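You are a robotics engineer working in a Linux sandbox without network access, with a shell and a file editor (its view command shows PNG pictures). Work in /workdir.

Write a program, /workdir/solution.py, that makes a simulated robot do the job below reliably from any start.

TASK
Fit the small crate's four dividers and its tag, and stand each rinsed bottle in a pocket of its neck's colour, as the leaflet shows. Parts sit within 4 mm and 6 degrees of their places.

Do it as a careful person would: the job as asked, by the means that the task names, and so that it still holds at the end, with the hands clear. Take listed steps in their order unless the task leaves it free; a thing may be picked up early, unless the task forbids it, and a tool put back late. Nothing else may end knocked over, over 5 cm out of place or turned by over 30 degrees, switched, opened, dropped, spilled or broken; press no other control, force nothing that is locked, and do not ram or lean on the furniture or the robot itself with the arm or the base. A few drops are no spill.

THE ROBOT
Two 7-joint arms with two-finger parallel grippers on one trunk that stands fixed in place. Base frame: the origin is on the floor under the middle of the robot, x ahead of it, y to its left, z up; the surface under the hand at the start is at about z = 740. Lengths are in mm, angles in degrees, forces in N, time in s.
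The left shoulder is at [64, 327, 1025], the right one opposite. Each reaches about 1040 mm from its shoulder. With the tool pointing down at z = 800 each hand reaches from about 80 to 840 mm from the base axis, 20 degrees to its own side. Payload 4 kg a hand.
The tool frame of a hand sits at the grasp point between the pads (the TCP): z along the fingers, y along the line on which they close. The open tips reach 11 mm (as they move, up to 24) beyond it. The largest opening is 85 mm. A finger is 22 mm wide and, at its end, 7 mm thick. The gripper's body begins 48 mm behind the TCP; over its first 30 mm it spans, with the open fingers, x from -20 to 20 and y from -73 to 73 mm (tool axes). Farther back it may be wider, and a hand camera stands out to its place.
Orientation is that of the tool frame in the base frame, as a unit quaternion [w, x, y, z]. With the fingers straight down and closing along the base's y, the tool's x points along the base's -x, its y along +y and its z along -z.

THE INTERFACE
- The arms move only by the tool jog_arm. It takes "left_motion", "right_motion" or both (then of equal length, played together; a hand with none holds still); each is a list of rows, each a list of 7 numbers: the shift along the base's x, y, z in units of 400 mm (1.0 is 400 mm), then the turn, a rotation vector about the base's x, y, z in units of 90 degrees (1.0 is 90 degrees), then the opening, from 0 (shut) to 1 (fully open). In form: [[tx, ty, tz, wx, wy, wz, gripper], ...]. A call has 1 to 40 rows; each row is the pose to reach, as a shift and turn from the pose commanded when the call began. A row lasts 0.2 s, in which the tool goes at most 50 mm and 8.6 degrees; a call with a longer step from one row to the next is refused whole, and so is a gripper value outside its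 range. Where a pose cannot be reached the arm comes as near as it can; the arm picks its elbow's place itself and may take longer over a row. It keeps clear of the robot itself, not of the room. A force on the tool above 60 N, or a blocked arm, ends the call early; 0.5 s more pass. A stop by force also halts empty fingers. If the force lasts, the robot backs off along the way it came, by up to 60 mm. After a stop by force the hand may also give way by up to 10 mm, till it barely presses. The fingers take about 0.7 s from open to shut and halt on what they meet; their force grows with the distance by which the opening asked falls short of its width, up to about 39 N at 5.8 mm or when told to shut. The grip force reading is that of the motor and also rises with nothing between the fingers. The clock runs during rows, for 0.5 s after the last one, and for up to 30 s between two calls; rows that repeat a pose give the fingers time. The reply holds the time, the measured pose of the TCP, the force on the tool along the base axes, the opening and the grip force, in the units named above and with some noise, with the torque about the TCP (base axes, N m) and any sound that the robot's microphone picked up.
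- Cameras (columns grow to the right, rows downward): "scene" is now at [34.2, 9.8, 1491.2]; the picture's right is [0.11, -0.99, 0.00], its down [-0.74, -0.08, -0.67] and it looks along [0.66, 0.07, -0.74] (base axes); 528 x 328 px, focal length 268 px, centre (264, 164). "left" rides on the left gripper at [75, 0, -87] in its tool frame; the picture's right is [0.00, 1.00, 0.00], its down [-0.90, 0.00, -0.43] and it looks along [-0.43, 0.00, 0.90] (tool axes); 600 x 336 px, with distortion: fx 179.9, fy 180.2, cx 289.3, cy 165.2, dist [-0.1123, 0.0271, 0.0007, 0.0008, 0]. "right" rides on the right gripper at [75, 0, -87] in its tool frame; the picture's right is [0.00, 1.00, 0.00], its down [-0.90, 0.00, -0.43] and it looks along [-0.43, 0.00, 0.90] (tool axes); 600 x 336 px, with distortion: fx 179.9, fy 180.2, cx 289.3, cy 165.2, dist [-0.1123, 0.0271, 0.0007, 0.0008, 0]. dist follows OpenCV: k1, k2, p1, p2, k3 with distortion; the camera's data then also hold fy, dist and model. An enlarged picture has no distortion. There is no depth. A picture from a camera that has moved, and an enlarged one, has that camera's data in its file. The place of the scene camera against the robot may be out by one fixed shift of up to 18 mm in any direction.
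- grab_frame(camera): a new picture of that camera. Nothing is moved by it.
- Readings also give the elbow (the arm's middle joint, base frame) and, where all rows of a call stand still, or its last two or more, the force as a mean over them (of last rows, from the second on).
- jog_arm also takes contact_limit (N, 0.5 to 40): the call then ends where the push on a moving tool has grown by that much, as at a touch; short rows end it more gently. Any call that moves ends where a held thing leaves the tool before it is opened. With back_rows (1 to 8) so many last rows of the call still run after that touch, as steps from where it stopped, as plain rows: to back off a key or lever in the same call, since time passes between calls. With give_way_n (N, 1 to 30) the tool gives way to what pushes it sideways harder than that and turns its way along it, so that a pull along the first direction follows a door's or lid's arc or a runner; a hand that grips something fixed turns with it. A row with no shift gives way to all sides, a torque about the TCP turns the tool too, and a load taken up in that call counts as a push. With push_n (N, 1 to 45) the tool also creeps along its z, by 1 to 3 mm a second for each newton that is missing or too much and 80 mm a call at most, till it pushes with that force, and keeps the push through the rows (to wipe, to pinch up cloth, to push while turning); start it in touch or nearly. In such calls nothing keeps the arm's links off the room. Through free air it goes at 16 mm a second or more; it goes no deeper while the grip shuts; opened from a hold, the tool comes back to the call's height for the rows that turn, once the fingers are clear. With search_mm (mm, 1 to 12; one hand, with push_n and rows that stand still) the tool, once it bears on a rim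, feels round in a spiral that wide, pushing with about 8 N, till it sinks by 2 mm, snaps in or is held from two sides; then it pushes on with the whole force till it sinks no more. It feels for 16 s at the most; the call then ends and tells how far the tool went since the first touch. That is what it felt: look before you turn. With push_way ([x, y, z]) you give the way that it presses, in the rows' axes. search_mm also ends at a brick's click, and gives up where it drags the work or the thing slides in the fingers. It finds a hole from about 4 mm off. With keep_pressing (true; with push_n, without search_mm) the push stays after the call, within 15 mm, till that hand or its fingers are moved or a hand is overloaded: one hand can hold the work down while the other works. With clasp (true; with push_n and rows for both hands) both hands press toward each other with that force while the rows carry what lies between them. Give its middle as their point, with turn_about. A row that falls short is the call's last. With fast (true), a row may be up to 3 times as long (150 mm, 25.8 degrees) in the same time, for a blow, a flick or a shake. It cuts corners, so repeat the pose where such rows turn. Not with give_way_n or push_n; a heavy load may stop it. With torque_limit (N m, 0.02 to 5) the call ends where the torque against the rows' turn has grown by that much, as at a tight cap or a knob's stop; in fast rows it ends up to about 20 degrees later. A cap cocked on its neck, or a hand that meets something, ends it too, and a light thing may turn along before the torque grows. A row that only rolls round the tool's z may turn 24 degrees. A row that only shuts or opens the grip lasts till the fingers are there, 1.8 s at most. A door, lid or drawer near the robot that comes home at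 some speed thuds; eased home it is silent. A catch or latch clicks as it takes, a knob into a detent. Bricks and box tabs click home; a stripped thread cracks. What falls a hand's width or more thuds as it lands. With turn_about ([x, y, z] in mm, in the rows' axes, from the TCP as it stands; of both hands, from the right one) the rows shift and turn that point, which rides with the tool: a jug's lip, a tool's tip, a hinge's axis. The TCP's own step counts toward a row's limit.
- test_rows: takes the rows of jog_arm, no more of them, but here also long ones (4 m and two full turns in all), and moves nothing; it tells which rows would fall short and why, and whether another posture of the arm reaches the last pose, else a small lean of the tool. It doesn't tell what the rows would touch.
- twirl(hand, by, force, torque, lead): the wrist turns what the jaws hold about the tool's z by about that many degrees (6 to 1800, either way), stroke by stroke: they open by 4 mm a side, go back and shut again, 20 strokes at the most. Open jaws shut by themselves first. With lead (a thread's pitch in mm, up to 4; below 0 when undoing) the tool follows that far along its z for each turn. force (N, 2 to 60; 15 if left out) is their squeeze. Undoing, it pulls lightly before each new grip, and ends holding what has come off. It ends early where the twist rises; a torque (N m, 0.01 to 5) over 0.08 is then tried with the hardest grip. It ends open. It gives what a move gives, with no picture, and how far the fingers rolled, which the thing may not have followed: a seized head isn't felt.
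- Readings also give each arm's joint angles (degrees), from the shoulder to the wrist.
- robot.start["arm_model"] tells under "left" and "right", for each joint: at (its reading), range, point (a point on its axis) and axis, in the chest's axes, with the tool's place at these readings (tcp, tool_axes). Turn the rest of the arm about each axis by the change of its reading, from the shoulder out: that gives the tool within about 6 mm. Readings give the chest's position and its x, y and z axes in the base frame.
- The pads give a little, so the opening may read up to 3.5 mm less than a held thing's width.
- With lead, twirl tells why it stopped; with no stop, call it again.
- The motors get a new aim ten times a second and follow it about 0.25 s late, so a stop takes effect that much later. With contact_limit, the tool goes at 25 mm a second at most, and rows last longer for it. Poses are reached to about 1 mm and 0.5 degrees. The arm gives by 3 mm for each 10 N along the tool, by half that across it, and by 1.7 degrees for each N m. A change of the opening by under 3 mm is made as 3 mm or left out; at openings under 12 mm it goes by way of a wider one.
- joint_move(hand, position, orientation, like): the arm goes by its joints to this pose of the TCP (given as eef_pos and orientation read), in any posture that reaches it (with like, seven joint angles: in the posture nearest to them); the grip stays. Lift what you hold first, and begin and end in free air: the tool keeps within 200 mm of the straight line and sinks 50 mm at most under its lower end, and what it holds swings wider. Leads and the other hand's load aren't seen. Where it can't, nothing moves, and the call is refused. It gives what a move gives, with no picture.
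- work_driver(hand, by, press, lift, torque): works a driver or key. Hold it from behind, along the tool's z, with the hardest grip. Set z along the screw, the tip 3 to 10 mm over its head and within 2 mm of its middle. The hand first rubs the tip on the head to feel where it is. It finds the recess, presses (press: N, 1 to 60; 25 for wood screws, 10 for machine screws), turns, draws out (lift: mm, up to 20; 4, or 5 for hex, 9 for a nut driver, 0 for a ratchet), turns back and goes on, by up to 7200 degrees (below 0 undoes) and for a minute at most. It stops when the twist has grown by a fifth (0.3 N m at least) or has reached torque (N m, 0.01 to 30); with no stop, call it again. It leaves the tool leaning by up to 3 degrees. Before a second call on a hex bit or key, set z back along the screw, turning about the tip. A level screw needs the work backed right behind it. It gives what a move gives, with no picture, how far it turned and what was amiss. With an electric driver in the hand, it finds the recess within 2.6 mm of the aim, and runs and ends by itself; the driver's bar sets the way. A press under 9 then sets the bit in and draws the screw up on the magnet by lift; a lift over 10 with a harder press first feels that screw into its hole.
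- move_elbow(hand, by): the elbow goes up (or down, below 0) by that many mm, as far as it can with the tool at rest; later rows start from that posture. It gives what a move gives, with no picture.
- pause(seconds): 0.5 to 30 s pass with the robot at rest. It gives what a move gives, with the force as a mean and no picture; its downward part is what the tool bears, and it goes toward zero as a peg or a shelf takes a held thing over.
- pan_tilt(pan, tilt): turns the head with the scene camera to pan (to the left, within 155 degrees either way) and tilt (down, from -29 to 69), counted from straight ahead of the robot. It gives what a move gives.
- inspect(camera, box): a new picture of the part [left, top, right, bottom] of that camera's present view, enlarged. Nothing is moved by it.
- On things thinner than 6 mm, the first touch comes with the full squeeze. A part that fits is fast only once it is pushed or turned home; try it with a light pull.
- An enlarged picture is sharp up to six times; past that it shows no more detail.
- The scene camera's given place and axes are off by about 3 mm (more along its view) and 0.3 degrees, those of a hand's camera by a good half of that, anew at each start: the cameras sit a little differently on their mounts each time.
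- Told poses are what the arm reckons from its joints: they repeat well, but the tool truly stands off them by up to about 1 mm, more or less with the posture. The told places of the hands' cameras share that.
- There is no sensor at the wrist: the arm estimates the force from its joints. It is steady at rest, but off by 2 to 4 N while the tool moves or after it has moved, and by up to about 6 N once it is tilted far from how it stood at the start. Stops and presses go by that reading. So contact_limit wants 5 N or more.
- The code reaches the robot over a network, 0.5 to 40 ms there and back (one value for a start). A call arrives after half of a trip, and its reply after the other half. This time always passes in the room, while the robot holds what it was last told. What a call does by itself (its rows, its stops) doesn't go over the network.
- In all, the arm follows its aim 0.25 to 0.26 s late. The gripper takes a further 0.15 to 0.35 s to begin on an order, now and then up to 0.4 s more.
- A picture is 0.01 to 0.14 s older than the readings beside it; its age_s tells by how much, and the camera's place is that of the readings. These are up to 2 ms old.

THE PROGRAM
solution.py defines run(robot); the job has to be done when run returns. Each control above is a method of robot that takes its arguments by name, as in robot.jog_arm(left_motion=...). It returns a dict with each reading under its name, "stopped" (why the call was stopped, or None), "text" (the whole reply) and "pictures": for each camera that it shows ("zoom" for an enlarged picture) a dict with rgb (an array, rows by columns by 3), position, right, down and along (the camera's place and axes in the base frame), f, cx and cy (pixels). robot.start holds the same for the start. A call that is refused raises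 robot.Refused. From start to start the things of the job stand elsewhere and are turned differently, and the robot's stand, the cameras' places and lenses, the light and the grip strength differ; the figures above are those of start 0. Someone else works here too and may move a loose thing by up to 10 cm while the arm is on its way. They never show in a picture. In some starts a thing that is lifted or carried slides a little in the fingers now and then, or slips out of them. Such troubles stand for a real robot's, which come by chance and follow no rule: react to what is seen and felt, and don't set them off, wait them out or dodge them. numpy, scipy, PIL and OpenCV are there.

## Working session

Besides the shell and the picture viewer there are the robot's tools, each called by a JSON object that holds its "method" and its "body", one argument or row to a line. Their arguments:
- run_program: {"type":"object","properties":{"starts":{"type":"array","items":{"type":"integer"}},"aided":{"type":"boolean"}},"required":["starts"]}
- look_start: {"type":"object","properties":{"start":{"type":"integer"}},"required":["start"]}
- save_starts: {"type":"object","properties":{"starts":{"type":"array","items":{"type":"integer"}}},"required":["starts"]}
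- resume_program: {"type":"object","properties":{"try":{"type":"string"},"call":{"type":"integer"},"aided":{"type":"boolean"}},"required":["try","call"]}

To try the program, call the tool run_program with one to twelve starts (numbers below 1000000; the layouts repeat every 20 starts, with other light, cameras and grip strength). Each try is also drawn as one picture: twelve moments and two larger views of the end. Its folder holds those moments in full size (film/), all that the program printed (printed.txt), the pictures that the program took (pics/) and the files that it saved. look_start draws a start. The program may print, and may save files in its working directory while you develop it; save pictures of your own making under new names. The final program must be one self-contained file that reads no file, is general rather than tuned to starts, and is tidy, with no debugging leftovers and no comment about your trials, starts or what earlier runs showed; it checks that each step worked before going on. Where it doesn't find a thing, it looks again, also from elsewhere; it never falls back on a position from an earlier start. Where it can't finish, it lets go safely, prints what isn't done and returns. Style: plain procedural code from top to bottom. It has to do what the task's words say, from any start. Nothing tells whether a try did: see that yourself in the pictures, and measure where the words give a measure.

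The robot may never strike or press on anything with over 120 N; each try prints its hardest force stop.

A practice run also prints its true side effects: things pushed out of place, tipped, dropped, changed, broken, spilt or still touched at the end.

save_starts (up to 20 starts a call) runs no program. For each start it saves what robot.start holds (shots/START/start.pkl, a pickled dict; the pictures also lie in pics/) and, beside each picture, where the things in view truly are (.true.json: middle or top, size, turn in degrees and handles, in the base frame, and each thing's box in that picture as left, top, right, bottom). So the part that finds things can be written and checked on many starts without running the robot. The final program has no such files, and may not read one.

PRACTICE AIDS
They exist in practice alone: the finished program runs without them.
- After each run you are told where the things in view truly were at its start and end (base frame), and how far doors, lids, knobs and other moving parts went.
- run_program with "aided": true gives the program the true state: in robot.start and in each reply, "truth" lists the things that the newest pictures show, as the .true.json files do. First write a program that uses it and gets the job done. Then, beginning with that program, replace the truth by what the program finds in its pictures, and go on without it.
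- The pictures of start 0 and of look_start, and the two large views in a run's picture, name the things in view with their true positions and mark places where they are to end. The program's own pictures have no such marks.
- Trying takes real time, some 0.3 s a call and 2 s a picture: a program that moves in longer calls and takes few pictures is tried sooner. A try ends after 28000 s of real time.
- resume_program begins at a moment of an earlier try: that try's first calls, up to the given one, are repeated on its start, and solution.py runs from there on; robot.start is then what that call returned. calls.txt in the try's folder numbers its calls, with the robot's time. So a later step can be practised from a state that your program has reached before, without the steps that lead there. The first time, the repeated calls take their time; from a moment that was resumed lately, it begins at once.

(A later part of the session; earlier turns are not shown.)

```bash
cd /workdir; cat src/b_plan.py src/c_see.py
```

```text
# ---------------------------------------------------------------------------- the arms' model

def read_arm_model(start, hand):
    model = start["arm_model"][hand]
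    chest, axes = np.array(start["chest position"]), np.array(start["chest axes"]).T
    spin = np.array([np.cross(np.eye(3), axis) for axis in unit(np.array(model["axis"]) @ axes.T)])
    points = np.array(model["point"]) @ axes.T + chest
    return {"at": np.array(model["at"]), "range": np.array(model["range"]), "points": points,
            "axes": unit(np.array(model["axis"]) @ axes.T), "spin": spin, "spin2": spin @ spin,
            "tcp": axes @ model["tcp"] + chest, "tool": axes @ np.array(model["tool_axes"]).T,
            "shoulder": at_height(points[0], points[1][2])}


def forward(hand, q):
    """For rows of joint angles: the TCP, the tool's frame, and each joint's point and axis."""
    arm = S["arm"][hand]
    change = np.radians(np.atleast_2d(q) - arm["at"])[..., None, None]
    turns = np.eye(3) + np.sin(change) * arm["spin"] + (1 - np.cos(change)) * arm["spin2"]
    R, t = np.tile(np.eye(3), (len(turns), 1, 1)), np.zeros((len(turns), 3))
    points, axes = np.zeros((2, len(turns), 7, 3))
    for j in range(7):
        points[:, j], axes[:, j] = R @ arm["points"][j] + t, R @ arm["axes"][j]
        R = R @ turns[:, j]
        t = points[:, j] - R @ arm["points"][j]
    return R @ arm["tcp"] + t, R @ arm["tool"], points, axes


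def inverse(hand, p, R, q, rounds):
    """Joint angles near q for the poses, by least motion as in jog_arm, and how far they miss."""
    low, high = S["arm"][hand]["range"].T
    for _ in range(rounds):
        tcp, tool, points, axes = forward(hand, q)
        error = np.hstack([(p - tcp) / 300.0, np.radians(turn_between(tool, R))])
        jacobian = np.concatenate([np.cross(axes, tcp[:, None] - points) / 300.0, axes], 2)
        square = jacobian.transpose(0, 2, 1) @ jacobian + 1e-3 * np.eye(6)
        change = (jacobian @ np.linalg.solve(square, error[..., None]))[..., 0]
        change *= np.minimum(1.0, 0.5 / (abs(change).max(1, keepdims=True) + 1e-9))
        q = np.clip(q + np.degrees(change), low, high)
    return q, 300.0 * np.linalg.norm(error, axis=1)


def hand_balls(width):
    """Balls (x, y, z, radius) in the tool's frame that enclose the hand; the first six are its fingers."""
    pairs = [(0, width / 2 + 4, 12, 10), (0, width / 2 + 7, -10, 12), (0, width / 2 + 20, -36, 14),
             (0, 52, -70, 18), (0, 20, -66, 21), (58, 25, -150, 25)]
    single = [(-38, 0, -96, 19), (-38, 0, -122, 19), (82, 0, -104, 27), (0, 0, -115, 41),
              (0, 0, -165, 41), (0, 0, -215, 41), (0, 0, -262, 45), (0, 0, -WRIST_BACK, 50)]
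    return np.array([(x, side * y, z, r) for x, y, z, r in pairs for side in (1, -1)] + single, float)


def balls_at(p, R, balls):
    return p[..., None, :] + balls[:, :3] @ np.swapaxes(R, -1, -2)


def link_balls(points):
    """Middles of balls of radius 50 along the upper arm and the forearm."""
    shoulder, elbow, wrist = points[:, 1], points[:, 3], points[:, 5]
    return np.stack([shoulder + f * (elbow - shoulder) for f in (0.4, 0.6, 0.8, 1.0)]
                    + [elbow + f * (wrist - elbow) for f in (0.25, 0.5, 0.75)], 1)


def arm_balls(hand, q, width):
    """Middles and radii of the balls that enclose a whole arm."""
    tcp, tool, points, _ = forward(hand, q)
    balls = hand_balls(width)
    return (np.concatenate([balls_at(tcp, tool, balls), link_balls(points)], 1),
            np.concatenate([balls[:, 3], np.full(7, 50.0)]))


# ---------------------------------------------------------------------------- choosing routes

def penalty(margin, hard, soft):
    """0 where the margin is ample, growing as it shrinks, and unfit under the hard bound."""
    return 30.0 * np.clip((soft - margin) / (soft - hard), 0.0, 3.0) ** 2 + UNFIT * (margin < hard)


def is_upright(bottle):
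    return bottle["axis"][2] > 0.9


def bottle_distance(points, bottle):
    foot, axis = bottle["foot"], bottle["axis"]
    body = segment_distance(points, foot + 25.0 * axis, foot + 125.0 * axis) - BOTTLE_RADIUS
    neck = segment_distance(points, foot + 125.0 * axis, foot + 213.0 * axis) - COLLAR_RADIUS - 3.0
    return np.minimum(body, neck)


def wall_distance(points):
    """Walls stand left of and behind the table, no nearer than the things on it."""
    return np.minimum(W["left_bound"] - points[..., 1], W["far_bound"] - points[..., 0])


def clearance(points, radii, spare):
    """How far the balls keep from the standing bottles, the walls and the robot's mast."""
    gap = np.minimum(wall_distance(points), np.linalg.norm(points[..., :2], axis=-1) - 110.0)
    for bottle in W["bottles"]:
        if bottle is not spare and is_upright(bottle):
            gap = np.minimum(gap, bottle_distance(points, bottle))
    return (gap - radii).min(-1)


def low_clearance(points, radii):
    """How far the balls keep from the table, the crate, the rack and the tub."""
    gap = points[..., 2] - TABLE
    for place, half, top in W["boxes"].values():
        gap = np.minimum(gap, box_distance(points, place, half, top))
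    return (gap - radii).min(-1)


def posture_cost(hand, q, width):
    """What speaks against postures: joints near their ends, links near the room or the other arm."""
    low, high = S["arm"][hand]["range"].T
    points, radii = arm_balls(hand, q, width)
    theirs, their_radii = arm_balls(other(hand), joints(other(hand)), opening(other(hand)))
    apart = np.linalg.norm(points[:, :, None] - theirs[0], axis=-1) - radii[:, None] - their_radii
    return (penalty(np.minimum(q - low, high - q).min(1), 4.0, 20.0)
            + 0.5 * np.minimum(penalty(abs(q[:, 5]), 0.0, 20.0), 60.0)
            + penalty(clearance(points[:, -7:], radii[-7:], None), 0.0, 40.0)
            + penalty(points[:, -7:, 2].min(1) - 50.0 - RIM, 0.0, 40.0)
            + penalty(apart.min((1, 2)), 15.0, 50.0))


def wrist_span(hand, p, R):
    return np.linalg.norm(p - WRIST_BACK * R[..., 2] - S["arm"][hand]["shoulder"], axis=-1)


def within_reach(hand, p, R):
    """The pose, drawn level toward the shoulder as far as the arm's length asks."""
    out = p - WRIST_BACK * R[:, 2] - S["arm"][hand]["shoulder"]
    level = np.hypot(out[0], out[1])
    allowed = math.sqrt(max((WRIST_REACH - 15.0) ** 2 - out[2] ** 2, 100.0 ** 2))
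    return p - at_height(out, 0.0) * max(0.0, 1.0 - allowed / level), R


def raised(hand, p, R):
    """The pose, lifted until the whole hand is over everything on the table."""
    balls = hand_balls(FULL_OPENING)
    lowest = (balls_at(p, R, balls)[:, 2] - balls[:, 3]).min()
    return within_reach(hand, p + UP * max(0.0, CLUTTER_TOP + 10.0 - lowest), R)


def sampled(routes):
    """Routes of equally many poses, filled in with poses along their straight moves."""
    P = np.array([[p for p, _ in route] for route in routes])
    R = np.array([[r for _, r in route] for route in routes])
    places, frames = [P[:, 0]], [R[:, 0]]
    for k in range(1, P.shape[1]):
        shift, turn = P[:, k] - P[:, k - 1], turn_between(R[:, k - 1], R[:, k])
        count = math.ceil(max(np.linalg.norm(shift, axis=1).max() / 35.0,
                              np.linalg.norm(turn, axis=1).max() / 12.0, 0.1))
        for f in np.arange(1, count + 1) / count:
            places.append(P[:, k - 1] + f * shift)
            frames.append(turn_by(f * turn) @ R[:, k - 1])
    return np.stack(places, 1), np.stack(frames, 1)


def hand_cost(hand, routes, width, spare=None):
    """What speaks against routes, as far as the hand alone tells."""
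    P, R = sampled(routes)
    balls = hand_balls(width)
    points = balls_at(P, R, balls)
    return (penalty(clearance(points, balls[:, 3], spare).min(1), 1.0, 18.0)
            + penalty(low_clearance(points[..., 6:, :], balls[6:, 3]).min(1), 1.0, 12.0)
            + penalty(WRIST_REACH + 12.0 - wrist_span(hand, P, R).max(1), 0.0, 45.0))


def swing_cost(hand, start, goals):
    """What speaks against going by the joints from one posture to each of the goals."""
    q = (start + np.linspace(0.05, 1.0, 14)[:, None, None] * (goals - start)).reshape(-1, 7)
    points, radii = arm_balls(hand, q, FULL_OPENING)
    cost = (posture_cost(hand, q, FULL_OPENING)
            + penalty((points[..., 2] - radii).min(1) - CLUTTER_TOP, -20.0, 0.0)
            + penalty((wall_distance(points) - radii).min(1), -10.0, 10.0))
    return cost.reshape(14, -1).max(0) + abs(goals - start).max(1) / 15.0


def seeds(hand, p, R):
    """Postures to search from: the elbow up and swung to either side, the hand rolled both ways."""
    out = p - WRIST_BACK * R[:, 2] - S["arm"][hand]["shoulder"]
    toward = heading(out) * (-1.0 if hand == "left" else 1.0)
    return [[toward + swing, 25.0, 1.2 * swing, 85.0, 0.0, 65.0, roll]
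            for swing in (-35.0, 0.0, 25.0, 50.0) for roll in (-110.0, 0.0, 110.0)]


def choose(hand, routes, costs, width, spare=None):
    """The best of the routes: its number, the posture in which to come down to it and its cost."""
    routes = [[raised(hand, *route[0])] + route for route in routes]
    costs = np.asarray(costs, float) + hand_cost(hand, routes, width, spare)
    best = None, None, UNFIT
    for batch in np.array_split(np.argsort(costs), math.ceil(len(costs) / 24))[:5]:
        if costs[batch[0]] >= best[2]:
            break
        starts = [[joints(hand)] + seeds(hand, *routes[i][0]) for i in batch]
        which = np.repeat(np.arange(len(batch)), len(starts[0]))
        P, R = sampled([routes[i] for i in batch])
        first, miss = inverse(hand, P[which, 0], R[which, 0], np.concatenate(starts), 25)
        which, first = which[miss < 2.0], first[miss < 2.0]
        if len(which) == 0:
            continue
        q, worst = first, np.zeros(len(which))
        for k in range(P.shape[1]):
            q, miss = inverse(hand, P[which, k], R[which, k], q, 3)
            worst = np.maximum(worst, posture_cost(hand, q, width) + UNFIT * (miss > 4.0))
        coming = np.minimum(swing_cost(hand, joints(hand), first), 15.0 + swing_cost(hand, HOME, first))
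        total = costs[batch[which]] + worst + coming
        k = total.argmin()
        if total[k] < best[2]:
            best = int(batch[which[k]]), first[k], total[k]
    return best


def swing(hand, goal, splits=2):
    """Go to a posture by the joints, in shorter legs if the robot refuses the whole."""
    start = joints(hand)
    if abs(goal - start).max() < 1.5:
        return
    tcp, tool, _, _ = forward(hand, goal)
    x, y, z, w = Rotation.from_matrix(tool[0]).as_quat()
    try:
        reply = call("joint_move", hand=hand, position=tcp[0].tolist(), like=goal.tolist(),
                     orientation=[float(w), float(x), float(y), float(z)])
    except S["robot"].Refused as refusal:
        if splits == 0:
            raise Setback(str(refusal))
        swing(hand, (start + goal) / 2, splits - 1)
        swing(hand, goal, splits - 1)
        return
    note_aim(hand, None if reply["stopped"] else (tcp[0], tool[0]))
    if reply["stopped"]:
        raise Setback(reply["stopped"])


def rise(hand):
    """Lift the hand over everything on the table."""
    goal = raised(hand, *pose(hand))
    if np.linalg.norm(goal[0] - pose(hand)[0]) > 8.0:
        move(hand, goal)


def go_home(hand):
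    if abs(joints(hand) - HOME).max() > 25.0 or np.linalg.norm(pose(hand)[0] - forward(hand, HOME)[0][0]) > 10.0:
        rise(hand)
        if joints(hand)[1] < -25.0:        # the upper arm leans out: raise it before it swings round
            swing(hand, joints(hand) + (HOME - joints(hand)) * [0.25, 0.85, 0.25, 0.25, 0.25, 0.25, 0.25])
        swing(hand, HOME)


def begin_route(hand, what, routes, costs, width, spare=None):
    """Choose among the routes, bring the hand to the first pose of the best and return its number."""
    rise(hand)
    best, posture, _ = choose(hand, routes, costs, width, spare)
    if best is None:
        W["crowded"] = np.array([p[:2] for p, _ in routes[0] if p[2] < CLUTTER_TOP]).reshape(-1, 2)
        raise Setback(f"the {hand} hand has no clear way to {what}")
    if swing_cost(hand, joints(hand), posture[None])[0] > 15.0 + swing_cost(hand, HOME, posture[None])[0]:
        swing(hand, HOME)
    set_grip(hand, width)
    swing(hand, posture)
    move(hand, routes[best][0])
    return best


# ---------------------------------------------------------------------------- pictures

def project(view, points):
    """The pixels at which a picture shows points."""
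    d = np.asarray(points, float) - view["position"]
    depth = np.maximum(d @ view["along"], 1.0)
    x, y = d @ view["right"] / depth, d @ view["down"] / depth
    if view.get("dist") is not None:
        k1, k2, p1, p2, _ = view["dist"]
        r2 = x * x + y * y
        k = 1.0 + k1 * r2 + k2 * r2 * r2
        x, y = x * k + 2 * p1 * x * y + p2 * (r2 + 2 * x * x), y * k + p1 * (r2 + 2 * y * y) + 2 * p2 * x * y
    return np.stack([view["cx"] + view["f"] * x, view["cy"] + view.get("fy", view["f"]) * y], -1)


def trued(view, errors):
    """A picture with its camera shifted and turned along its own axes."""
    axes = np.array([view["right"], view["down"], view["along"]])
    right, down, along = turn_by(errors[3:]) @ axes
    return dict(view, position=view["position"] + errors[:3] @ axes, right=right, down=down, along=along)


def developed(camera, raw):
    """A picture with the camera's place corrected and its colour cast taken out."""
    rgb = np.asarray(raw["rgb"], np.float32)[..., :3] / 255.0
    if camera not in S["gains"]:
        pixels = cv2.blur(rgb, (5, 5)).reshape(-1, 3)
        light = pixels.max(1)
        grey = pixels[(pixels.min(1) > 0.68 * light) & (light > 0.2) & (light < 0.95)]
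        S["gains"][camera] = np.median(grey.mean(1, keepdims=True) / grey, axis=0) if len(grey) else np.float32(1.0)
    view = {key: np.array(raw[key], float) for key in ("position", "right", "down", "along")}
    view.update({key: raw[key] for key in ("f", "fy", "cx", "cy", "dist") if raw.get(key) is not None})
    return trued(dict(view, rgb=rgb * S["gains"][camera], maps={}, camera=camera), S["errors"][camera])


def picture(camera):
    call("pause", seconds=0.5)
    return developed(camera, call("grab_frame", camera=camera)["pictures"][camera])


def enlarged_box(camera, box):
    return developed(camera, call("inspect", camera=camera, box=[float(v) for v in box])["pictures"]["zoom"])


def enlarged(whole, points, most=4.0):
    """A picture of the part of the whole view that holds the points."""
    size = np.array(whole["rgb"].shape[1::-1], float)
    pixels = np.clip(project(whole, points).reshape(-1, 2), 0.0, size)
    low, high = pixels.min(0), pixels.max(0)
    half = size / 2 * np.clip(((high - low) / size).max(), 1.0 / most, 0.9)
    middle = np.clip((low + high) / 2, half, size - half)
    return enlarged_box(whole["camera"], [*(middle - half), *(middle + half)])


def stitched(whole, parts):
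    """A picture at three times the size, filled in with its enlarged parts."""
    view = dict(whole, f=3.0 * whole["f"], fy=3.0 * whole["f"], cx=3.0 * whole["cx"], cy=3.0 * whole["cy"], dist=None, maps={},
                rgb=cv2.resize(whole["rgb"], None, fx=3, fy=3, interpolation=cv2.INTER_LINEAR))
    for part in parts:
        k = view["f"] / part["f"]
        onto = np.array([[k, 0.0, view["cx"] - 0.5 - k * (part["cx"] - 0.5)], [0.0, k, view["cy"] - 0.5 - k * (part["cy"] - 0.5)]])
        size = view["rgb"].shape[1::-1]
        covered = cv2.warpAffine(np.ones(part["rgb"].shape[:2], np.float32), onto, size) > 0.4
        view["rgb"][covered] = cv2.warpAffine(part["rgb"], onto, size, borderMode=cv2.BORDER_REPLICATE)[covered]
    return view


def around(point, radius):
    return point + radius * np.vstack([np.eye(3), -np.eye(3)])


def set_crate(place):
    W["crate"] = np.array(place, float)
    W["boxes"]["crate"] = W["crate"], CRATE_HALF, RIM
    for bottle in W["bottles"]:
        if "side" in bottle:
            bottle["foot"] = pocket(place, bottle["colour"], bottle["side"])


def crate_shift(place):
    """How far the crate's corners would go to come to a place."""
    return np.linalg.norm(placed(place, RIM_CORNERS) - placed(W["crate"], RIM_CORNERS), axis=1).max()


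def set_rack(place):
    W["boxes"]["rack"] = place, RACK_HALF, RACK_TOP if W["emptied"] == set(RACK_SLOTS) else RACK_FLOOR + DIVIDER_HEIGHT


def set_tub(place):
    """Note the tub, and the room behind it in which the leaflet leans back."""
    W["boxes"]["tub"] = place, TUB_HALF, TUB_RIM
    W["boxes"]["leaflet's foot"] = (place[0] + 320.0, place[1] + 62.0, 0.0), (120.0, 256.0), TABLE + 130.0
    W["boxes"]["leaflet"] = (place[0] + 350.0, place[1] + 62.0, 0.0), (100.0, 256.0), TABLE + 265.0
    W["far_bound"] = max(W["far_bound"], place[0] + 400.0)


def note_ground():
    """Remember where things have stood: the table reaches at least that far."""
    for name in ("crate", "rack", "tub"):
        place, half, _ = W["boxes"][name]
        W["ground"] += [placed(place, [x * half[0], y * half[1], 0.0])[:2] for x in (-0.8, 0.8) for y in (-0.7, 0.7)]
    W["ground"] += [bottle["foot"][:2] for bottle in W["bottles"]]
    W["left_bound"] = max([W["left_bound"]] + [bottle["foot"][1] + 39.0 for bottle in W["bottles"]])


def begin_seeing():
    S.update(gains={}, errors={camera: np.zeros(6) for camera in ("scene", *HANDS)}, patch_edges=patch_edges())
    W.update(bottles=[], plates=[], tag=None, let_in=set(), emptied=set(), boxes={}, ground=[], crowded=[],
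             left_bound=450.0, far_bound=900.0, stale=True)
```

```bash
cd /workdir; cat src/d_1core.py src/d_2things.py src/d_3bottles.py
```

```text
# ---------------------------------------------------------------------------- finding things in pictures

def share(rgb, colour):
    """How surely pixels have a colour, from 0 to 1."""
    hue, saturation, value = np.moveaxis(cv2.cvtColor(rgb, cv2.COLOR_RGB2HSV), -1, 0)
    middle, width, least, most = HUES[colour]
    return (np.clip((width - abs(wrapped(hue - middle))) / 4.0 + 0.5, 0.0, 1.0) * np.clip((value - 0.06) / 0.04, 0.0, 1.0)
            * np.clip(np.minimum(saturation - least, most - saturation) / 0.1 + 0.5, 0.0, 1.0))


def pixels_at(image, pixels):
    """An image's values at pixels of any array shape; 0 outside it."""
    flat = np.clip(pixels.reshape(-1, 2) - 0.5, -9.0, 9999.0).astype(np.float32)
    padded = np.resize(flat, (-(-len(flat) // 512), 512, 2))
    values = cv2.remap(image, padded, None, cv2.INTER_LINEAR)
    return values.reshape(-1, *image.shape[2:])[:len(flat)].reshape(pixels.shape[:-1] + image.shape[2:])


def colour_map(view, colour):
    """How surely each pixel has a colour; "light" stands for thin lines that are lighter than both their sides."""
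    if colour not in view["maps"]:
        rgb = cv2.GaussianBlur(view["rgb"], (0, 0), 0.7)
        if colour == "light":
            beside = cv2.morphologyEx(rgb.min(-1), cv2.MORPH_OPEN, cv2.getStructuringElement(cv2.MORPH_ELLIPSE, (7, 7)))
            view["maps"][colour] = (np.clip(8.0 * (rgb.min(-1) - beside) / (beside + 0.1) - 0.2, 0.0, 1.0)
                                    * np.clip(8.0 * (rgb.min(-1) / (rgb.max(-1) + 1e-3) - 0.62), 0.0, 1.0))
        else:
            view["maps"][colour] = share(rgb, colour)
    return view["maps"][colour]


def shows(view, colour, points):
    """How surely the picture shows a colour at points of the room."""
    return pixels_at(colour_map(view, colour), project(view, points))


def search(view, marks, middle, reach, step, yaws):
    """The place (x, y, yaw) at which a thing's marks match best, and how well, up to 1.

    Marks are a colour, a weight and points in the thing's frame; under 0 the colour must be absent.
    """
    size = 2 * round(reach / step) + 1
    rim = math.ceil(max(np.hypot(p[0], p[1]) for _, _, points in marks for p in points) / step) + 1
    x, y = (np.mgrid[:size + 2 * rim, :size + 2 * rim] - size // 2 - rim) * step + np.reshape(middle[:2], (2, 1, 1))
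    layers = {(colour, z): shows(view, colour, np.stack([x, y, np.full(x.shape, z)], -1))
              for colour, z in {(colour, p[2]) for colour, _, points in marks for p in points}}
    best = np.array([*middle[:2], yaws[0]]), -np.inf
    for yaw in yaws:
        total = np.zeros((size, size), np.float32)
        for colour, weight, points in marks:
            for p, (i, j, _) in zip(points, np.rint(placed((0.0, 0.0, yaw), points) / step).astype(int) + rim):
                total += weight * layers[colour, p[2]][i:i + size, j:j + size]
        total = cv2.GaussianBlur(total, (3, 3), 0.6)
        i, j = np.unravel_index(total.argmax(), total.shape)
        if total[i, j] > best[1]:
            best = np.array([x[i + rim, 0], y[0, j + rim], yaw]), total[i, j]
    return best[0], best[1] / sum(weight * len(points) for _, weight, points in marks if weight > 0)


def find_edges(view, points, along, outward, inside, beyond, reach):
    """Seek each edge of an outline within reach of where it is expected.

    The edges run along one direction and have a colour inside them; beyond may name the
    colour outside. Returned are their normals in the picture, how far along these they lie,
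    the pixels to a mm, and which of them were found.
    """
    pixels = project(view, points)
    tangent = unit(project(view, points + 0.5 * along) - pixels + 1e-9)
    normal = tangent[:, ::-1] * [1.0, -1.0]
    normal *= np.sign(((project(view, points + 0.5 * outward) - pixels) * normal).sum(1) + 1e-9)[:, None]
    scale = view["f"] / np.maximum((points - view["position"]) @ view["along"], 30.0)
    count, gap = math.ceil(2.0 * (reach * scale.max() + 1.0)), 5
    offsets = 0.5 * np.arange(-count - gap, count + gap + 1)
    rgb = np.mean([pixels_at(view["rgb"], (pixels + k * tangent)[:, None] + offsets[:, None] * normal[:, None])
                   for k in (-1.0, 0.0, 1.0)], axis=0)
    rgb = cv2.GaussianBlur(rgb, (7, 1), 1.2)
    inner, outer = rgb[:, :-2 * gap], rgb[:, 2 * gap:]
    likely = np.zeros(inner.shape[:2])
    for colour, next_to in set(zip(inside, beyond)):
        rows = (inside == colour) & (beyond == next_to)
        if colour == "light":
            likely[rows] = np.clip(4.0 * (inner[rows].min(-1) / (outer[rows].min(-1) + 0.02) - 1.05), 0.0, 1.0)
        else:
            apart = share(outer[rows], next_to) if next_to else 1.0 - share(outer[rows], colour)
            likely[rows] = share(inner[rows], colour) * apart
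    change = np.maximum(((rgb[:, gap - 1:-gap - 1] - rgb[:, gap + 1:1 - gap]) * unit(inner - outer + 1e-6)).sum(-1), 0.0)
    offsets, rows = offsets[gap:-gap], np.arange(len(points))
    peak = np.pad((change[:, 1:-1] >= change[:, :-2]) & (change[:, 1:-1] >= change[:, 2:]), ((0, 0), (1, 1)))
    near = np.maximum(0.0, 1.0 - 0.7 * (offsets / (reach * scale[:, None] + 1.0)) ** 2)
    k = np.clip((peak * likely * near * np.sqrt(change)).argmax(1), 1, len(offsets) - 2)
    before, at, after = (change[rows, k + i] for i in (-1, 0, 1))
    offset = offsets[k] + 0.25 * np.clip((after - before) / (2.0 * at - before - after + 1e-9), -2.0, 2.0)
    spot = pixels + offset[:, None] * normal
    framed = ((spot > 4.0) & (spot < np.array(view["rgb"].shape[1::-1]) - 4.0)).all(1)
    return normal, (spot * normal).sum(1), scale, framed & peak[rows, k] & (likely[rows, k] > 0.3) & (at > 0.008)


def fit(views, outline, start, spread, reaches):
    """Adjust a thing's measures until its outline lies on the edges in the pictures.

    outline(view, measures) gives the first arguments of find_edges; spread tells how well the
    measures are known beforehand. Returned are the measures, their uncertainty and the share
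    of the edges that agree with them.
    """
    x, spread = np.array(start, float), np.array(spread, float)
    for reach in reaches:
        normal, wanted, scale, found = map(np.concatenate, zip(*[find_edges(*outline(view, x), reach) for view in views]))
        noise = np.hypot(0.35 / scale, 0.2)

        def misses(x):
            pixels = np.concatenate([project(*outline(view, x)[:2]) for view in views])
            return ((pixels * normal).sum(1) - wanted) / scale

        slopes = np.stack([(misses(x + step) - misses(x - step)) / 0.1 for step in 0.05 * np.eye(len(x))], 1)
        miss = misses(x)
        for tolerance in np.geomspace(reach, reach / 4.0, 6):
            weights = found / noise ** 2 / (1.0 + miss ** 2 / (tolerance ** 2 + 4.0 * noise ** 2)) ** 2 / 4.0
            square = slopes.T * weights @ slopes + np.diag(spread ** -2.0)
            step = np.linalg.solve(square, (start - x) / spread ** 2 - slopes.T * weights @ miss)
            x, miss = x + step, miss + slopes @ step
    return x, np.sqrt(np.diag(np.linalg.inv(square))), np.mean(found & (abs(miss) < 3.0 * noise))


# ---------------------------------------------------------------------------- the crate in pictures

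def crate_marks(view, place):
    """The rim's patches, the red between them, what lies past them and the panels under them, as the camera sees them."""
    _, across, height = (view["position"] - at_height(place, RIM)) @ yawed(place[2])
    marks = []
    for y in (PATCH_Y, -PATCH_Y):
        away = np.sign(y - across)
        marks.append(("red", 1.0, [(k * PITCH, y, RIM) for k in range(-2, 3)]))
        if away * y > 0.0:
            marks.append(("red", -0.4, [(k * PITCH, y + 11.0 * away, RIM) for k in range(-2, 3)]))
        for k, colour in enumerate(COLOURS):
            run = (k - 1.5) * PITCH + np.array([-19.0, 0.0, 19.0])
            marks += [(colour, 1.0, [(x, y, RIM) for x in run]),
                      (colour, -0.4, [(x, y + past * away, RIM) for x in run for past in (11.0, 18.0)])]
            if abs(y - across) > 0.4 * height:
                marks.append((colour, 0.6, [(x, 0.96 * y - 3.0 * away, RIM - 30.0) for x in run]))
    return marks


def patch_edges():
    """Points on the edges of the rim's patches, the way out of the patch, and the colours on both sides."""
    edges = []
    for (k, colour), wall, side in itertools.product(enumerate(COLOURS), (1, -1), (1, -1)):
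        x, y = (k - 1.5) * PITCH, wall * PATCH_Y
        edges += [((x + t, y + side * PATCH_HALF[1], RIM), (0, side, 0), colour, "") for t in np.linspace(-19, 19, 5)]
        edges += [((x + side * PATCH_HALF[0], y + t, RIM), (side, 0, 0), colour, "red") for t in (-2.2, 0.0, 2.2)]
    return [np.array(column) for column in zip(*edges)]


def crate_outline(view, x):
    """The measures are the crate's x, y, yaw and height error, and perhaps the camera's six errors."""
    points, outward, inside, beyond = S["patch_edges"]
    outward = outward @ yawed(x[2]).T
    view = trued(view, x[4:]) if len(x) > 4 else view
    return view, placed(x, points) + x[3] * UP, np.cross(UP, outward), outward, inside, beyond


def rough_crate(view, near, reach, turn):
    place = search(view, crate_marks(view, near), near, reach, 4.0, near[2] + np.arange(-turn, turn + 1, 3.0))[0]
    return search(view, crate_marks(view, place), place, 30.0, 2.0, place[2] + np.arange(-4.0, 5.0))[0]


def find_crate(view, starts):
    """The crate's place, fitted from the best of the starts, or None."""
    x, doubt, agreeing = max((fit([view], crate_outline, [*start, 0.0], [4.0, 4.0, 2.0, 0.7], (5.0, 3.0, 2.0, 1.5))
                              for start in starts), key=lambda one: one[2])
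    return x[:3] if agreeing > 0.2 and max(doubt[:2]) < 1.0 and doubt[2] < 0.5 else None


# ---------------------------------------------------------------------------- bottles in pictures

def on_bottle(view, middles, axes, spots):
    """Points on bottles, given the middles of their collars, and the ways out from their axes.

    A spot is a height, a radius and how far round it lies: from -1 to 1 on the side that the camera sees.
    """
    height, radius, fraction = np.array(spots, float).T[..., None]
    middles, axes = middles[..., None, :], axes[..., None, :]
    toward = np.cross(np.cross(axes, view["position"] - middles), axes) + 1e-6
    angle = fraction * np.arccos(np.minimum(radius / np.linalg.norm(toward, axis=-1, keepdims=True), 0.9))
    out = np.cos(angle) * unit(toward) + np.sin(angle) * np.cross(axes, unit(toward))
    return middles + (height - COLLAR_MIDDLE) * axes + radius * out, out


def bottle_outline(view, x, colour, axis):
    """The measures are the middle of the collar and a turn about the upright."""
    axis, arc = yawed(x[3]) @ axis, np.linspace(-0.8, 0.8, 9)
    edges = [(223.4, 17.4, f, 1) for f in arc] + [(187.2, 18.5, f, -1) for f in arc]
    edges += [(height, 18.25, f, 0) for height in (207.0, 211.0, 215.0, 219.0) for f in (1.0, -1.0)]
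    if axis[2] < 0.9:
        edges += [(height, BOTTLE_RADIUS, f, 0) for height in (43.0, 49.0, 55.0, 61.0) for f in (1.0, -1.0)]
    edges = np.array(edges)
    points, out = on_bottle(view, x[:3], axis, edges[:, :3])
    ring, inside = edges[:, 3:], np.where(edges[:, 0] > 100.0, colour, "yellow")
    return (view, points, np.where(ring != 0, np.cross(axis, out), axis), np.where(ring != 0, ring * axis, out),
            inside, np.full(len(edges), ""))


def bottle_match(view, colour, middles, axes):
    """How well the picture shows such bottles, up to 1: by the collar, and by the label too where they lie."""
    def seen(colour, heights, radius, fractions):
        spots = [(height, radius, f) for height in heights for f in fractions]
        return shows(view, colour, on_bottle(view, middles, axes, spots)[0]).mean(-1)

    collar = (seen(colour, (191.0, 200.0, 210.0, 220.0), COLLAR_RADIUS, (-0.7, -0.35, 0.0, 0.35, 0.7))
              - 0.4 * seen(colour, (195.0, 212.0), 23.0, (-1.0, 1.0)) - 0.4 * seen(colour, (180.0,), 19.0, (-0.4, 0.0, 0.4)))
    if axes[0, 2] > 0.9:
        return collar
    label = (seen("yellow", (41.0, 52.0, 63.0), BOTTLE_RADIUS, (-0.75, -0.4, 0.0, 0.4, 0.75))
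             - 0.4 * seen("yellow", (45.0, 59.0), 35.0, (-1.0, 1.0)) - 0.4 * seen("yellow", (26.0, 78.0), BOTTLE_RADIUS, (-0.3, 0.3)))
    return np.minimum((collar + label) / 2.0, 2.5 * np.minimum(collar, label))


def seek_bottles(view, colour, near, reach, axes, loose):
    """Bottles whose collars lie within reach of a point and at its height, give or take loose, and that point one of the ways.

    Each comes with the share of its outline that the picture shows.
    """
    step = np.clip(reach / 20.0, 1.0, 3.0)
    run = np.arange(-reach, reach + 0.1, step)
    middles = near + np.stack(np.meshgrid(run, run, 0.0), -1).reshape(-1, 3)
    upright = axes[0][2] > 0.9
    front = on_bottle(view, middles, axes[0], [(COLLAR_MIDDLE, COLLAR_RADIUS * upright, 0.0)])[0][:, 0]
    middles = middles[shows(view, colour, front) > 0.5]
    middles, axes = np.repeat(middles, len(axes), 0), np.tile(axes, (len(middles), 1))
    if not upright:
        label = on_bottle(view, middles, axes, [(42.0, BOTTLE_RADIUS, 0.0), (62.0, BOTTLE_RADIUS, 0.0)])[0]
        labelled = shows(view, "yellow", label).max(1, initial=0.0) > 0.5
        middles, axes = middles[labelled], axes[labelled]
    match = bottle_match(view, colour, middles, axes) if len(middles) else np.zeros(1)
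    found = []
    while len(found) < 6 and match.max() > 0.3:
        middle, axis = middles[match.argmax()], axes[match.argmax()]
        match[np.linalg.norm(middles - middle, axis=1) < min(35.0, reach / 3.0)] = 0.0
        x, _, agreeing = fit([view], lambda view, x: bottle_outline(view, x, colour, axis), [*middle, 0.0],
                             [4.0, 4.0, loose, 3.0], (4.0, 2.0, 1.2, 1.2))
        axis = yawed(x[3]) @ axis
        found.append(({"colour": colour, "foot": x[:3] - COLLAR_MIDDLE * axis, "axis": axis}, agreeing))
    return sorted(found, key=lambda one: -one[1])
```

```bash
cd /workdir; cat src/d_4parts.py src/d_5looks.py; cat src/drop.py; cat lg.py
```

```text
# ---------------------------------------------------------------------------- tub, rack, dividers and tag in pictures

def find_tub(view):
    """The tub's place by its rim, or None."""
    def rim(out, sides):
        (x, y), run = TUB_HALF + out, np.linspace(-0.7, 0.7, 6)
        return ([(side * x, t * y, TUB_RIM) for side in (1, -1) for t in run]
                + [(t * x, side * y, TUB_RIM) for side in sides for t in run])

    marks = [("teal", 1.0, rim(-5.0, (1, -1))), ("teal", -0.6, rim(5.0, (1,))), ("teal", -0.3, rim(14.0, (1,)))]
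    place, match = search(view, marks, (560.0, -250.0), 380.0, 4.0, np.arange(-135.0, -44.0, 2.0))
    return place if match > 0.6 else None


def find_rack(view):
    """The rack's place by its near side, which no divider hides, or None."""
    x, y = RACK_HALF
    run = np.linspace(-0.97 * x, 0.97 * x, 14)
    marks = [("brown", 1.0, [(t, 4.0 - y, RACK_TOP) for t in run] + [(t, -y, TABLE + 6.0) for t in run]),
             ("brown", -1.0, [(t, -y - 2.0, TABLE) for t in run]),
             ("brown", -0.5, [(t, -y - ahead, TABLE) for t in run for ahead in (15.0, 35.0)]),
             ("brown", -2.0, [(side * (x + 5.0), -y, TABLE + h) for side in (1, -1) for h in (8.0, 22.0)])]
    place = search(view, marks, (450.0, 120.0), 320.0, 4.0, np.arange(-140.0, -39.0, 2.0))[0]
    place, match = search(view, marks, place, 20.0, 1.0, place[2] + np.arange(-3.0, 3.1, 0.5))
    return place if match > 0.5 else None


def top_run(length):
    """Places along a divider's top edge, clear of the long one's slots."""
    run = np.linspace(-length / 2 + 4.0, length / 2 - 4.0, 20)
    return run[abs(run - PITCH * np.round(run / PITCH)) > 7.0] if length == LONG else run


def leaning_top(lean):
    """The height of a divider's top edge that is so far beside its slot; past a point it is wedged in the slot's mouth."""
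    if abs(lean) < 13.0:
        return RACK_FLOOR + DIVIDER_HEIGHT
    return RACK_TOP - 200.0 / abs(lean) + math.sqrt(DIVIDER_HEIGHT ** 2 - lean ** 2)


def rough_plate(view, length, near, top, reach):
    """The place near another at which a divider's top edge shows as a light line, and how well it does."""
    marks = [("light", 1.0, [(t, 0.0, top) for t in top_run(length)]),
             ("light", -0.5, [(side * (length / 2 + t), 0.0, top) for side in (1, -1) for t in (1.0, 3.0, 6.0, 9.0)])]
    return search(view, marks, near, reach, 1.0, near[2] + np.arange(-3.0, 3.1, 0.5))


def plate_outline(view, x, length, top, ends):
    """The measures are the x, y and yaw of a divider's top edge; ends names the rounded corners to use."""
    edges = [((t, side * THICK / 2, top), (1, 0, 0), (0, side, 0)) for t in top_run(length) for side in (1, -1)]
    eye = (view["position"] - at_height(x, top - CORNER)) @ yawed(x[2])
    for end in ends:
        centre = end * (length / 2 - CORNER)
        out = end * unit([eye[2], 0.0, centre - eye[0]])
        edges += [([centre, 0.0, top - CORNER] + CORNER * out, (0, 1, 0), out)] * 4
    points, along, outward = (np.array(column, float) for column in zip(*edges))
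    return (view, placed(x, points), along @ yawed(x[2]).T, outward @ yawed(x[2]).T,
            np.full(len(edges), "light"), np.full(len(edges), ""))


def rough_tag(view, near, top, reach):
    """The place near another at which the tag shows with its top at that height, and how well it does."""
    x = TAG_WIDTH / 2
    marks = [("blue", 1.0, [(t, 0.0, top - down) for t in (3.0 - x, 0.0, x - 3.0) for down in (3.0, 36.0, 44.0)]),
             ("blue", -0.5, [(t, 0.0, top + 5.0) for t in (-15.0, 0.0, 15.0)]
              + [(side * (x + 3.0), 0.0, top - down) for side in (1, -1) for down in (5.0, 20.0, 40.0)])]
    return search(view, marks, near, reach, 1.5, near[2] + np.arange(-6.0, 6.1, 2.0))


def tag_outline(view, x, top):
    """The measures are the tag's x, y and yaw."""
    run, across, _ = (view["position"] - at_height(x, top)) @ yawed(x[2])
    edges = [((t, -np.sign(across) * THICK / 2, top), (1, 0, 0), (0, 0, 1)) for t in np.linspace(-19.0, 19.0, 8)]
    for side in (1, -1):
        y = np.sign(across) * np.sign(TAG_WIDTH / 2 - side * run) * THICK / 2
        edges += [((side * TAG_WIDTH / 2, y, top - down), (0, 0, 1), (side, 0, 0)) for down in np.linspace(7.0, 45.0, 6)]
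    points, along, outward = (np.array(column, float) for column in zip(*edges))
    return (view, placed(x, points), along @ yawed(x[2]).T, outward @ yawed(x[2]).T,
            np.full(len(edges), "blue"), np.full(len(edges), ""))


# ---------------------------------------------------------------------------- looking over the table

def panorama(camera):
    whole = picture(camera)
    tile = np.array(whole["rgb"].shape[1::-1]) / 3.0
    return stitched(whole, [enlarged_box(camera, [*corner * tile, *corner * tile + tile]) for corner in np.ndindex(3, 3)])


def look_from_above(hand, y):
    routes = [[(np.array([x, y, 1200.0]), pointing(yaw, 40.0))] for x in (400.0, 450.0, 500.0) for yaw in (0.0, -20.0, 20.0)]
    begin_route(hand, "a view of the table", routes, np.arange(len(routes)), FULL_OPENING)
    view = panorama(hand)
    go_home(hand)
    return view


def true_scene_camera(view, start, crate=None):
    """Shift the scene camera until it shows the crate's rim at its height, and at that place if one is given."""
    x, _, agreeing = fit([view], crate_outline, [*start, 0.0], [200.0, 200.0, 3.0, 15.0], (5.0, 3.0, 2.0, 1.5))
    shift = at_height(np.zeros(2) if crate is None else crate[:2] - x[:2], -x[3]) * (agreeing > 0.4)
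    S["errors"]["scene"][:3] += np.array([view["right"], view["down"], view["along"]]) @ shift
    view["position"] = view["position"] + shift
    return np.linalg.norm(shift)


def in_sight(view, point):
    """Whether neither the crate nor a standing bottle is between the camera and a point."""
    ray = point + np.linspace(0.0, 0.6, 80)[:, None] * (view["position"] - point)
    gaps = [bottle_distance(ray, bottle) for bottle in W["bottles"] if is_upright(bottle)]
    return np.min(gaps + [box_distance(ray, *W["boxes"]["crate"])]) > 0.0


def note_bottles(views):
    """Find the bottles that are not yet in their pockets: first those that stand, then those that lie."""
    W["bottles"] = [bottle for bottle in W["bottles"] if "side" in bottle]
    level = [yawed(angle)[:, 0] for angle in range(0, 360, 4)]
    for axes, height, loose, enough in (([UP], COLLAR_MIDDLE, 0.7, 0.57), (level, BOTTLE_RADIUS + 2.0, 1.5, 0.25)):
        sightings = [(agreeing, bottle, view) for view, colour in itertools.product(views, COLOURS) for bottle, agreeing
                     in seek_bottles(view, colour, at_height(MIDDLE, TABLE + height), 600.0, axes, loose) if agreeing > enough]
        for _, bottle, view in sorted(sightings, key=lambda one: -one[0]):
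            inside = bottle["foot"] + np.outer([50.0, 120.0, COLLAR_MIDDLE], bottle["axis"])
            if (sum(one["colour"] == bottle["colour"] for one in W["bottles"]) < 2
                    and all(bottle_distance(inside, one).min() > 10.0 for one in W["bottles"])
                    and (is_upright(bottle) or in_sight(view, inside[-1]))):
                if is_upright(bottle):
                    bottle["foot"][2] = FLOOR if box_distance(inside[0], *W["boxes"]["crate"]) < 0.0 else TABLE
                W["bottles"].append(bottle)


def slot_lean(slot, place):
    """The way from over a slot of the rack across to a divider's top edge."""
    rack = W["boxes"]["rack"][0]
    across = yawed(rack[2])[:, 1]
    return (np.dot(at_height(place - rack, 0.0), across) - slot[2]) * across


def find_plate(view, slot, leans):
    """The divider of a slot, with its top edge about one of these distances aside, or None."""
    length, x, y = slot
    place, match = max((rough_plate(view, length, place_in(W["boxes"]["rack"][0], x, y + lean), leaning_top(lean), 12.0)
                        for lean in leans), key=lambda one: one[1])
    lean = np.linalg.norm(slot_lean(slot, place))
    return {"slot": slot, "length": length, "place": place, "top": leaning_top(lean), "leans": lean > 5.5} if match > 0.45 else None


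def note_parts(views, rack):
    """Find the dividers and the tag that still stand in the rack."""
    set_rack(rack)
    W["plates"] = list(filter(None, (find_plate(views[0], slot, [0.0]) for slot in RACK_SLOTS if slot not in W["emptied"])))
    place, match = max((rough_tag(view, rack, RACK_FLOOR + TAG_HEIGHT, 160.0) for view in views), key=lambda one: one[1])
    W["tag"] = place if match > 0.55 else None


def take_stock(views):
    """Note what the pictures show; return whether all the things of the job are accounted for."""
    def first_found(find):
        return next((place for place in map(find, views) if place is not None), None)

    last_seen = [W["crate"]] if "crate" in W else []
    crate = first_found(lambda view: find_crate(view, last_seen + [rough_crate(view, MIDDLE, 450.0, 180.0)]))
    rack, tub = first_found(find_rack), first_found(find_tub)
    if crate is not None and not (last_seen and crate_shift(crate) < 4.0):
        set_crate(crate)
    if tub is not None:
        set_tub(tub)
    if rack is not None or "rack" in W["boxes"]:
        note_parts(views, W["boxes"]["rack"][0] if rack is None else rack)
    if "crate" in W:
        note_bottles(views)
    return crate is not None and "tub" in W["boxes"] and (W["tag"] is not None or "tag" in W["let_in"]) and len(W["bottles"]) == 8


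def survey(thorough):
    """Look over the table; while something is missing, or to be thorough, from above with the hands too."""
    for hand in HANDS:
        go_home(hand)
    call("pan_tilt", pan=2.0, tilt=50.0)
    views = [panorama("scene")]
    if not S["errors"]["scene"].any():
        true_scene_camera(views[0], rough_crate(views[0], MIDDLE, 450.0, 180.0))
    complete = take_stock(views)
    for hand, y in (("right", -200.0), ("left", 220.0)):
        if thorough or not complete:
            views.append(look_from_above(hand, y))
            complete = take_stock(views)
    for name in ("crate", "rack", "tub"):
        if name not in W["boxes"]:
            raise Setback(f"the {name} is not to be seen")
    note_ground()
    W["stale"] = False


# ---------------------------------------------------------------------------- looking closely

def crate_pictures(camera):
    whole = picture(camera)
    return whole, enlarged(whole, placed(W["crate"], RIM_CORNERS))


def true_hand_camera(hand, looks):
    """Find the errors of the hand's camera, and the crate's place, that suit all the looks."""
    start = rough_crate(looks[0][0], W["crate"], 40.0, 6.0)
    x, _, agreeing = fit([close for _, close in looks], crate_outline, [*start] + [0.0] * 7,
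                         [30.0, 30.0, 3.0, 0.7, 2.0, 2.0, 3.0, 0.3, 0.3, 0.3], (6.0, 3.0, 2.0, 1.5, 1.5))
    if agreeing < 0.5:
        raise Setback("the looks at the crate do not agree")
    S["errors"][hand] = S["errors"][hand] + x[4:]
    set_crate(x[:3])


def see_crate(hand):
    """Measure the crate's place with the hand's camera; where that is blocked, check it with the scene camera."""
    whole, close = crate_pictures(hand)
    place = find_crate(close, [W["crate"], rough_crate(whole, W["crate"], 30.0, 6.0)])
    if place is None:
        whole, view = crate_pictures("scene")
        place = find_crate(view, [W["crate"], rough_crate(whole, W["crate"], 120.0, 30.0)])
        if place is None and S["load"][hand] is None:
            raise Setback("the crate is not where it was")
        if place is None or crate_shift(place) < 5.0:
            return close
    moved = crate_shift(place) > 30.0
    set_crate(place)
    if moved:
        raise Setback("the crate has been moved")
    return close


def see_plate(hand, plate):
    whole, length, top = picture(hand), plate["length"], plate["top"]
    rough = rough_plate(whole, length, plate["place"], top, 14.0)[0]
    halves = [enlarged(whole, placed(rough, [(end * x, y, top) for x in (0.0, length / 2 + 15.0) for y in (-20.0, 20.0)]))
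              for end in (1, -1)]
    spread = [4.0, 4.0, 2.0, 5.0 if plate["leans"] else 0.1]
    x, doubt, agreeing = max((fit(halves, lambda view, x: plate_outline(view, x, length, x[3], (1, -1)), [*start, top],
                                  spread, (5.0, 3.0, 2.0)) for start in (rough, plate["place"])), key=lambda one: one[2])
    if agreeing < 0.25 or max(doubt[:2]) > 1.0:
        raise Setback("the divider is not where it was")
    plate.update(place=x[:3], top=x[3])


def divider_shows(view, length, place):
    """Whether the picture shows a divider's top edge where it is when the divider sits in that place."""
    seen, _, agreeing = fit([view], lambda view, x: plate_outline(view, x, length, FLOOR + DIVIDER_HEIGHT, ()), place,
                            [2.0, 2.0, 1.0], (3.0, 2.0, 1.2))
    return agreeing > 0.3 and abs(seen - place).max() < 3.0


def see_bottle(hand, bottle):
    foot, axis = bottle["foot"], bottle["axis"]
    if is_upright(bottle):
        lowest, axes, loose = 189.0, [axis], 5.0 if foot[2] > FLOOR + 20.0 else 0.7
    else:
        lowest, axes, loose = 30.0, [yawed(turn) @ axis for turn in range(-9, 10, 2)], 1.5
    view = enlarged(picture(hand), [around(foot + height * axis, 40.0) for height in (lowest, BOTTLE_HEIGHT)])
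    found = seek_bottles(view, bottle["colour"], foot + COLLAR_MIDDLE * axis, 24.0, axes, loose)
    if not found or found[0][1] < 0.4:
        raise Setback(f"the {bottle['colour']} bottle is not where it was")
    bottle.update(found[0][0])


def see_tag(hand):
    top = RACK_FLOOR + TAG_HEIGHT
    view = enlarged(picture(hand), around(at_height(W["tag"], top - 23.0), 50.0))
    place, _, agreeing = fit([view], lambda view, x: tag_outline(view, x, top), rough_tag(view, W["tag"], top, 20.0)[0],
                             [4.0, 4.0, 4.0], (4.0, 2.0, 1.2, 1.2))
    if agreeing < 0.45:
        raise Setback("the tag is not where it was")
    W["tag"] = place




# ======== practice: let dividers fall on the lift ========
import random
_carry = carry
D["dropped"] = set()


def carry(hand, *poses, **k):
    what = S["load"][hand]["what"]
    rng = random.Random(int(S["robot"].start["left_eef_pos"][0] * 10) + D["n"])
    key = D.get("step")
    skip = "long" in what and int(S["robot"].start["left_eef_pos"][0] * 10) % 2 and SKIP_LONG
    if "divider" in what and key not in D["dropped"] and not skip:
        D["dropped"].add(key)
        p, R = pose(hand)
        side = rng.choice((-1, 1)) * rng.uniform(1.4, 2.4)
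        move(hand, (p + 30 * UP, R), (p + rng.uniform(34, 60) * UP + side * R[:, 1], R))
        say("DROP", what, round(side, 1), pose(hand)[0] - p)
        set_grip(hand, 14.0)
        move(hand, (p + 130 * UP, R))
        raise Setback("dropped for practice")
    return _carry(hand, *poses, **k)


SKIP_LONG = False
_attempt2 = attempt


def attempt(what, step, *a):
    D["step"] = what
    if "bottle" in what or "right camera" in what:
        return "camera" in what
    return _attempt2(what, step, *a)
"""offline access to dev logs (log.pkl)"""
from tr import loadsol, draw, tile
import glob,os,pickle,cv2,numpy as np
np.set_printoptions(precision=2,suppress=True,linewidth=200)
def runs(*pre): return sorted(d for p in pre for d in glob.glob(f'runs/{p}*') if os.path.exists(d+'/log.pkl'))
def logs(run,*kinds):
    P=pickle.load(open(run+'/log.pkl','rb'))
    files=sorted(glob.glob(run+'/pics/*.png'),key=lambda f:int(os.path.basename(f).split('_')[0]))
    files=[f for f in files if not os.path.basename(f).startswith('000_')]
    for s,f in zip(P['shots'],files): s['file']=f; assert f.endswith(s['name']+'.png'),(f,s['name'])
    for i,l in enumerate(P['log']): l.update(shots=P['shots'][l['first']:l['last']],gains=P['gains'],run=run,i=i)
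    return [l for l in P['log'] if not kinds or l['kind'] in kinds]
def setup(m,l):
    """state as before the look; returns its pictures, developed"""
    m.W.clear(); m.W.update(pickle.loads(pickle.dumps(l['world']))); m.S.update(gains=dict(l['gains']),errors={k:v.copy() for k,v in l['errors'].items()},patch_edges=m.patch_edges(),
        load={h:({'what':w} if w else None) for h,w in l['load'].items()})
    return [m.developed(s['camera'],dict(s,rgb=cv2.imread(s['file'])[...,::-1].copy())) for s in l['shots']]
def named(l,n): return [t for t in l['truth'] if t['name']==n]
def nearest(l,n,p): return min(named(l,n),key=lambda t:np.linalg.norm(np.array(t['centre'])[:2]-p[:2]))
def tplace(t): return np.array([*t['centre'][:2],t['yaw']],float)
def tcrate(m,l): return m.place_in(tplace(named(l,'small crate')[0]),-4.5,0)
def bgr(v,sc=1): return cv2.resize((np.clip(v['rgb'][...,::-1],0,1)*255).astype(np.uint8),None,fx=sc,fy=sc,interpolation=cv2.INTER_CUBIC)
```

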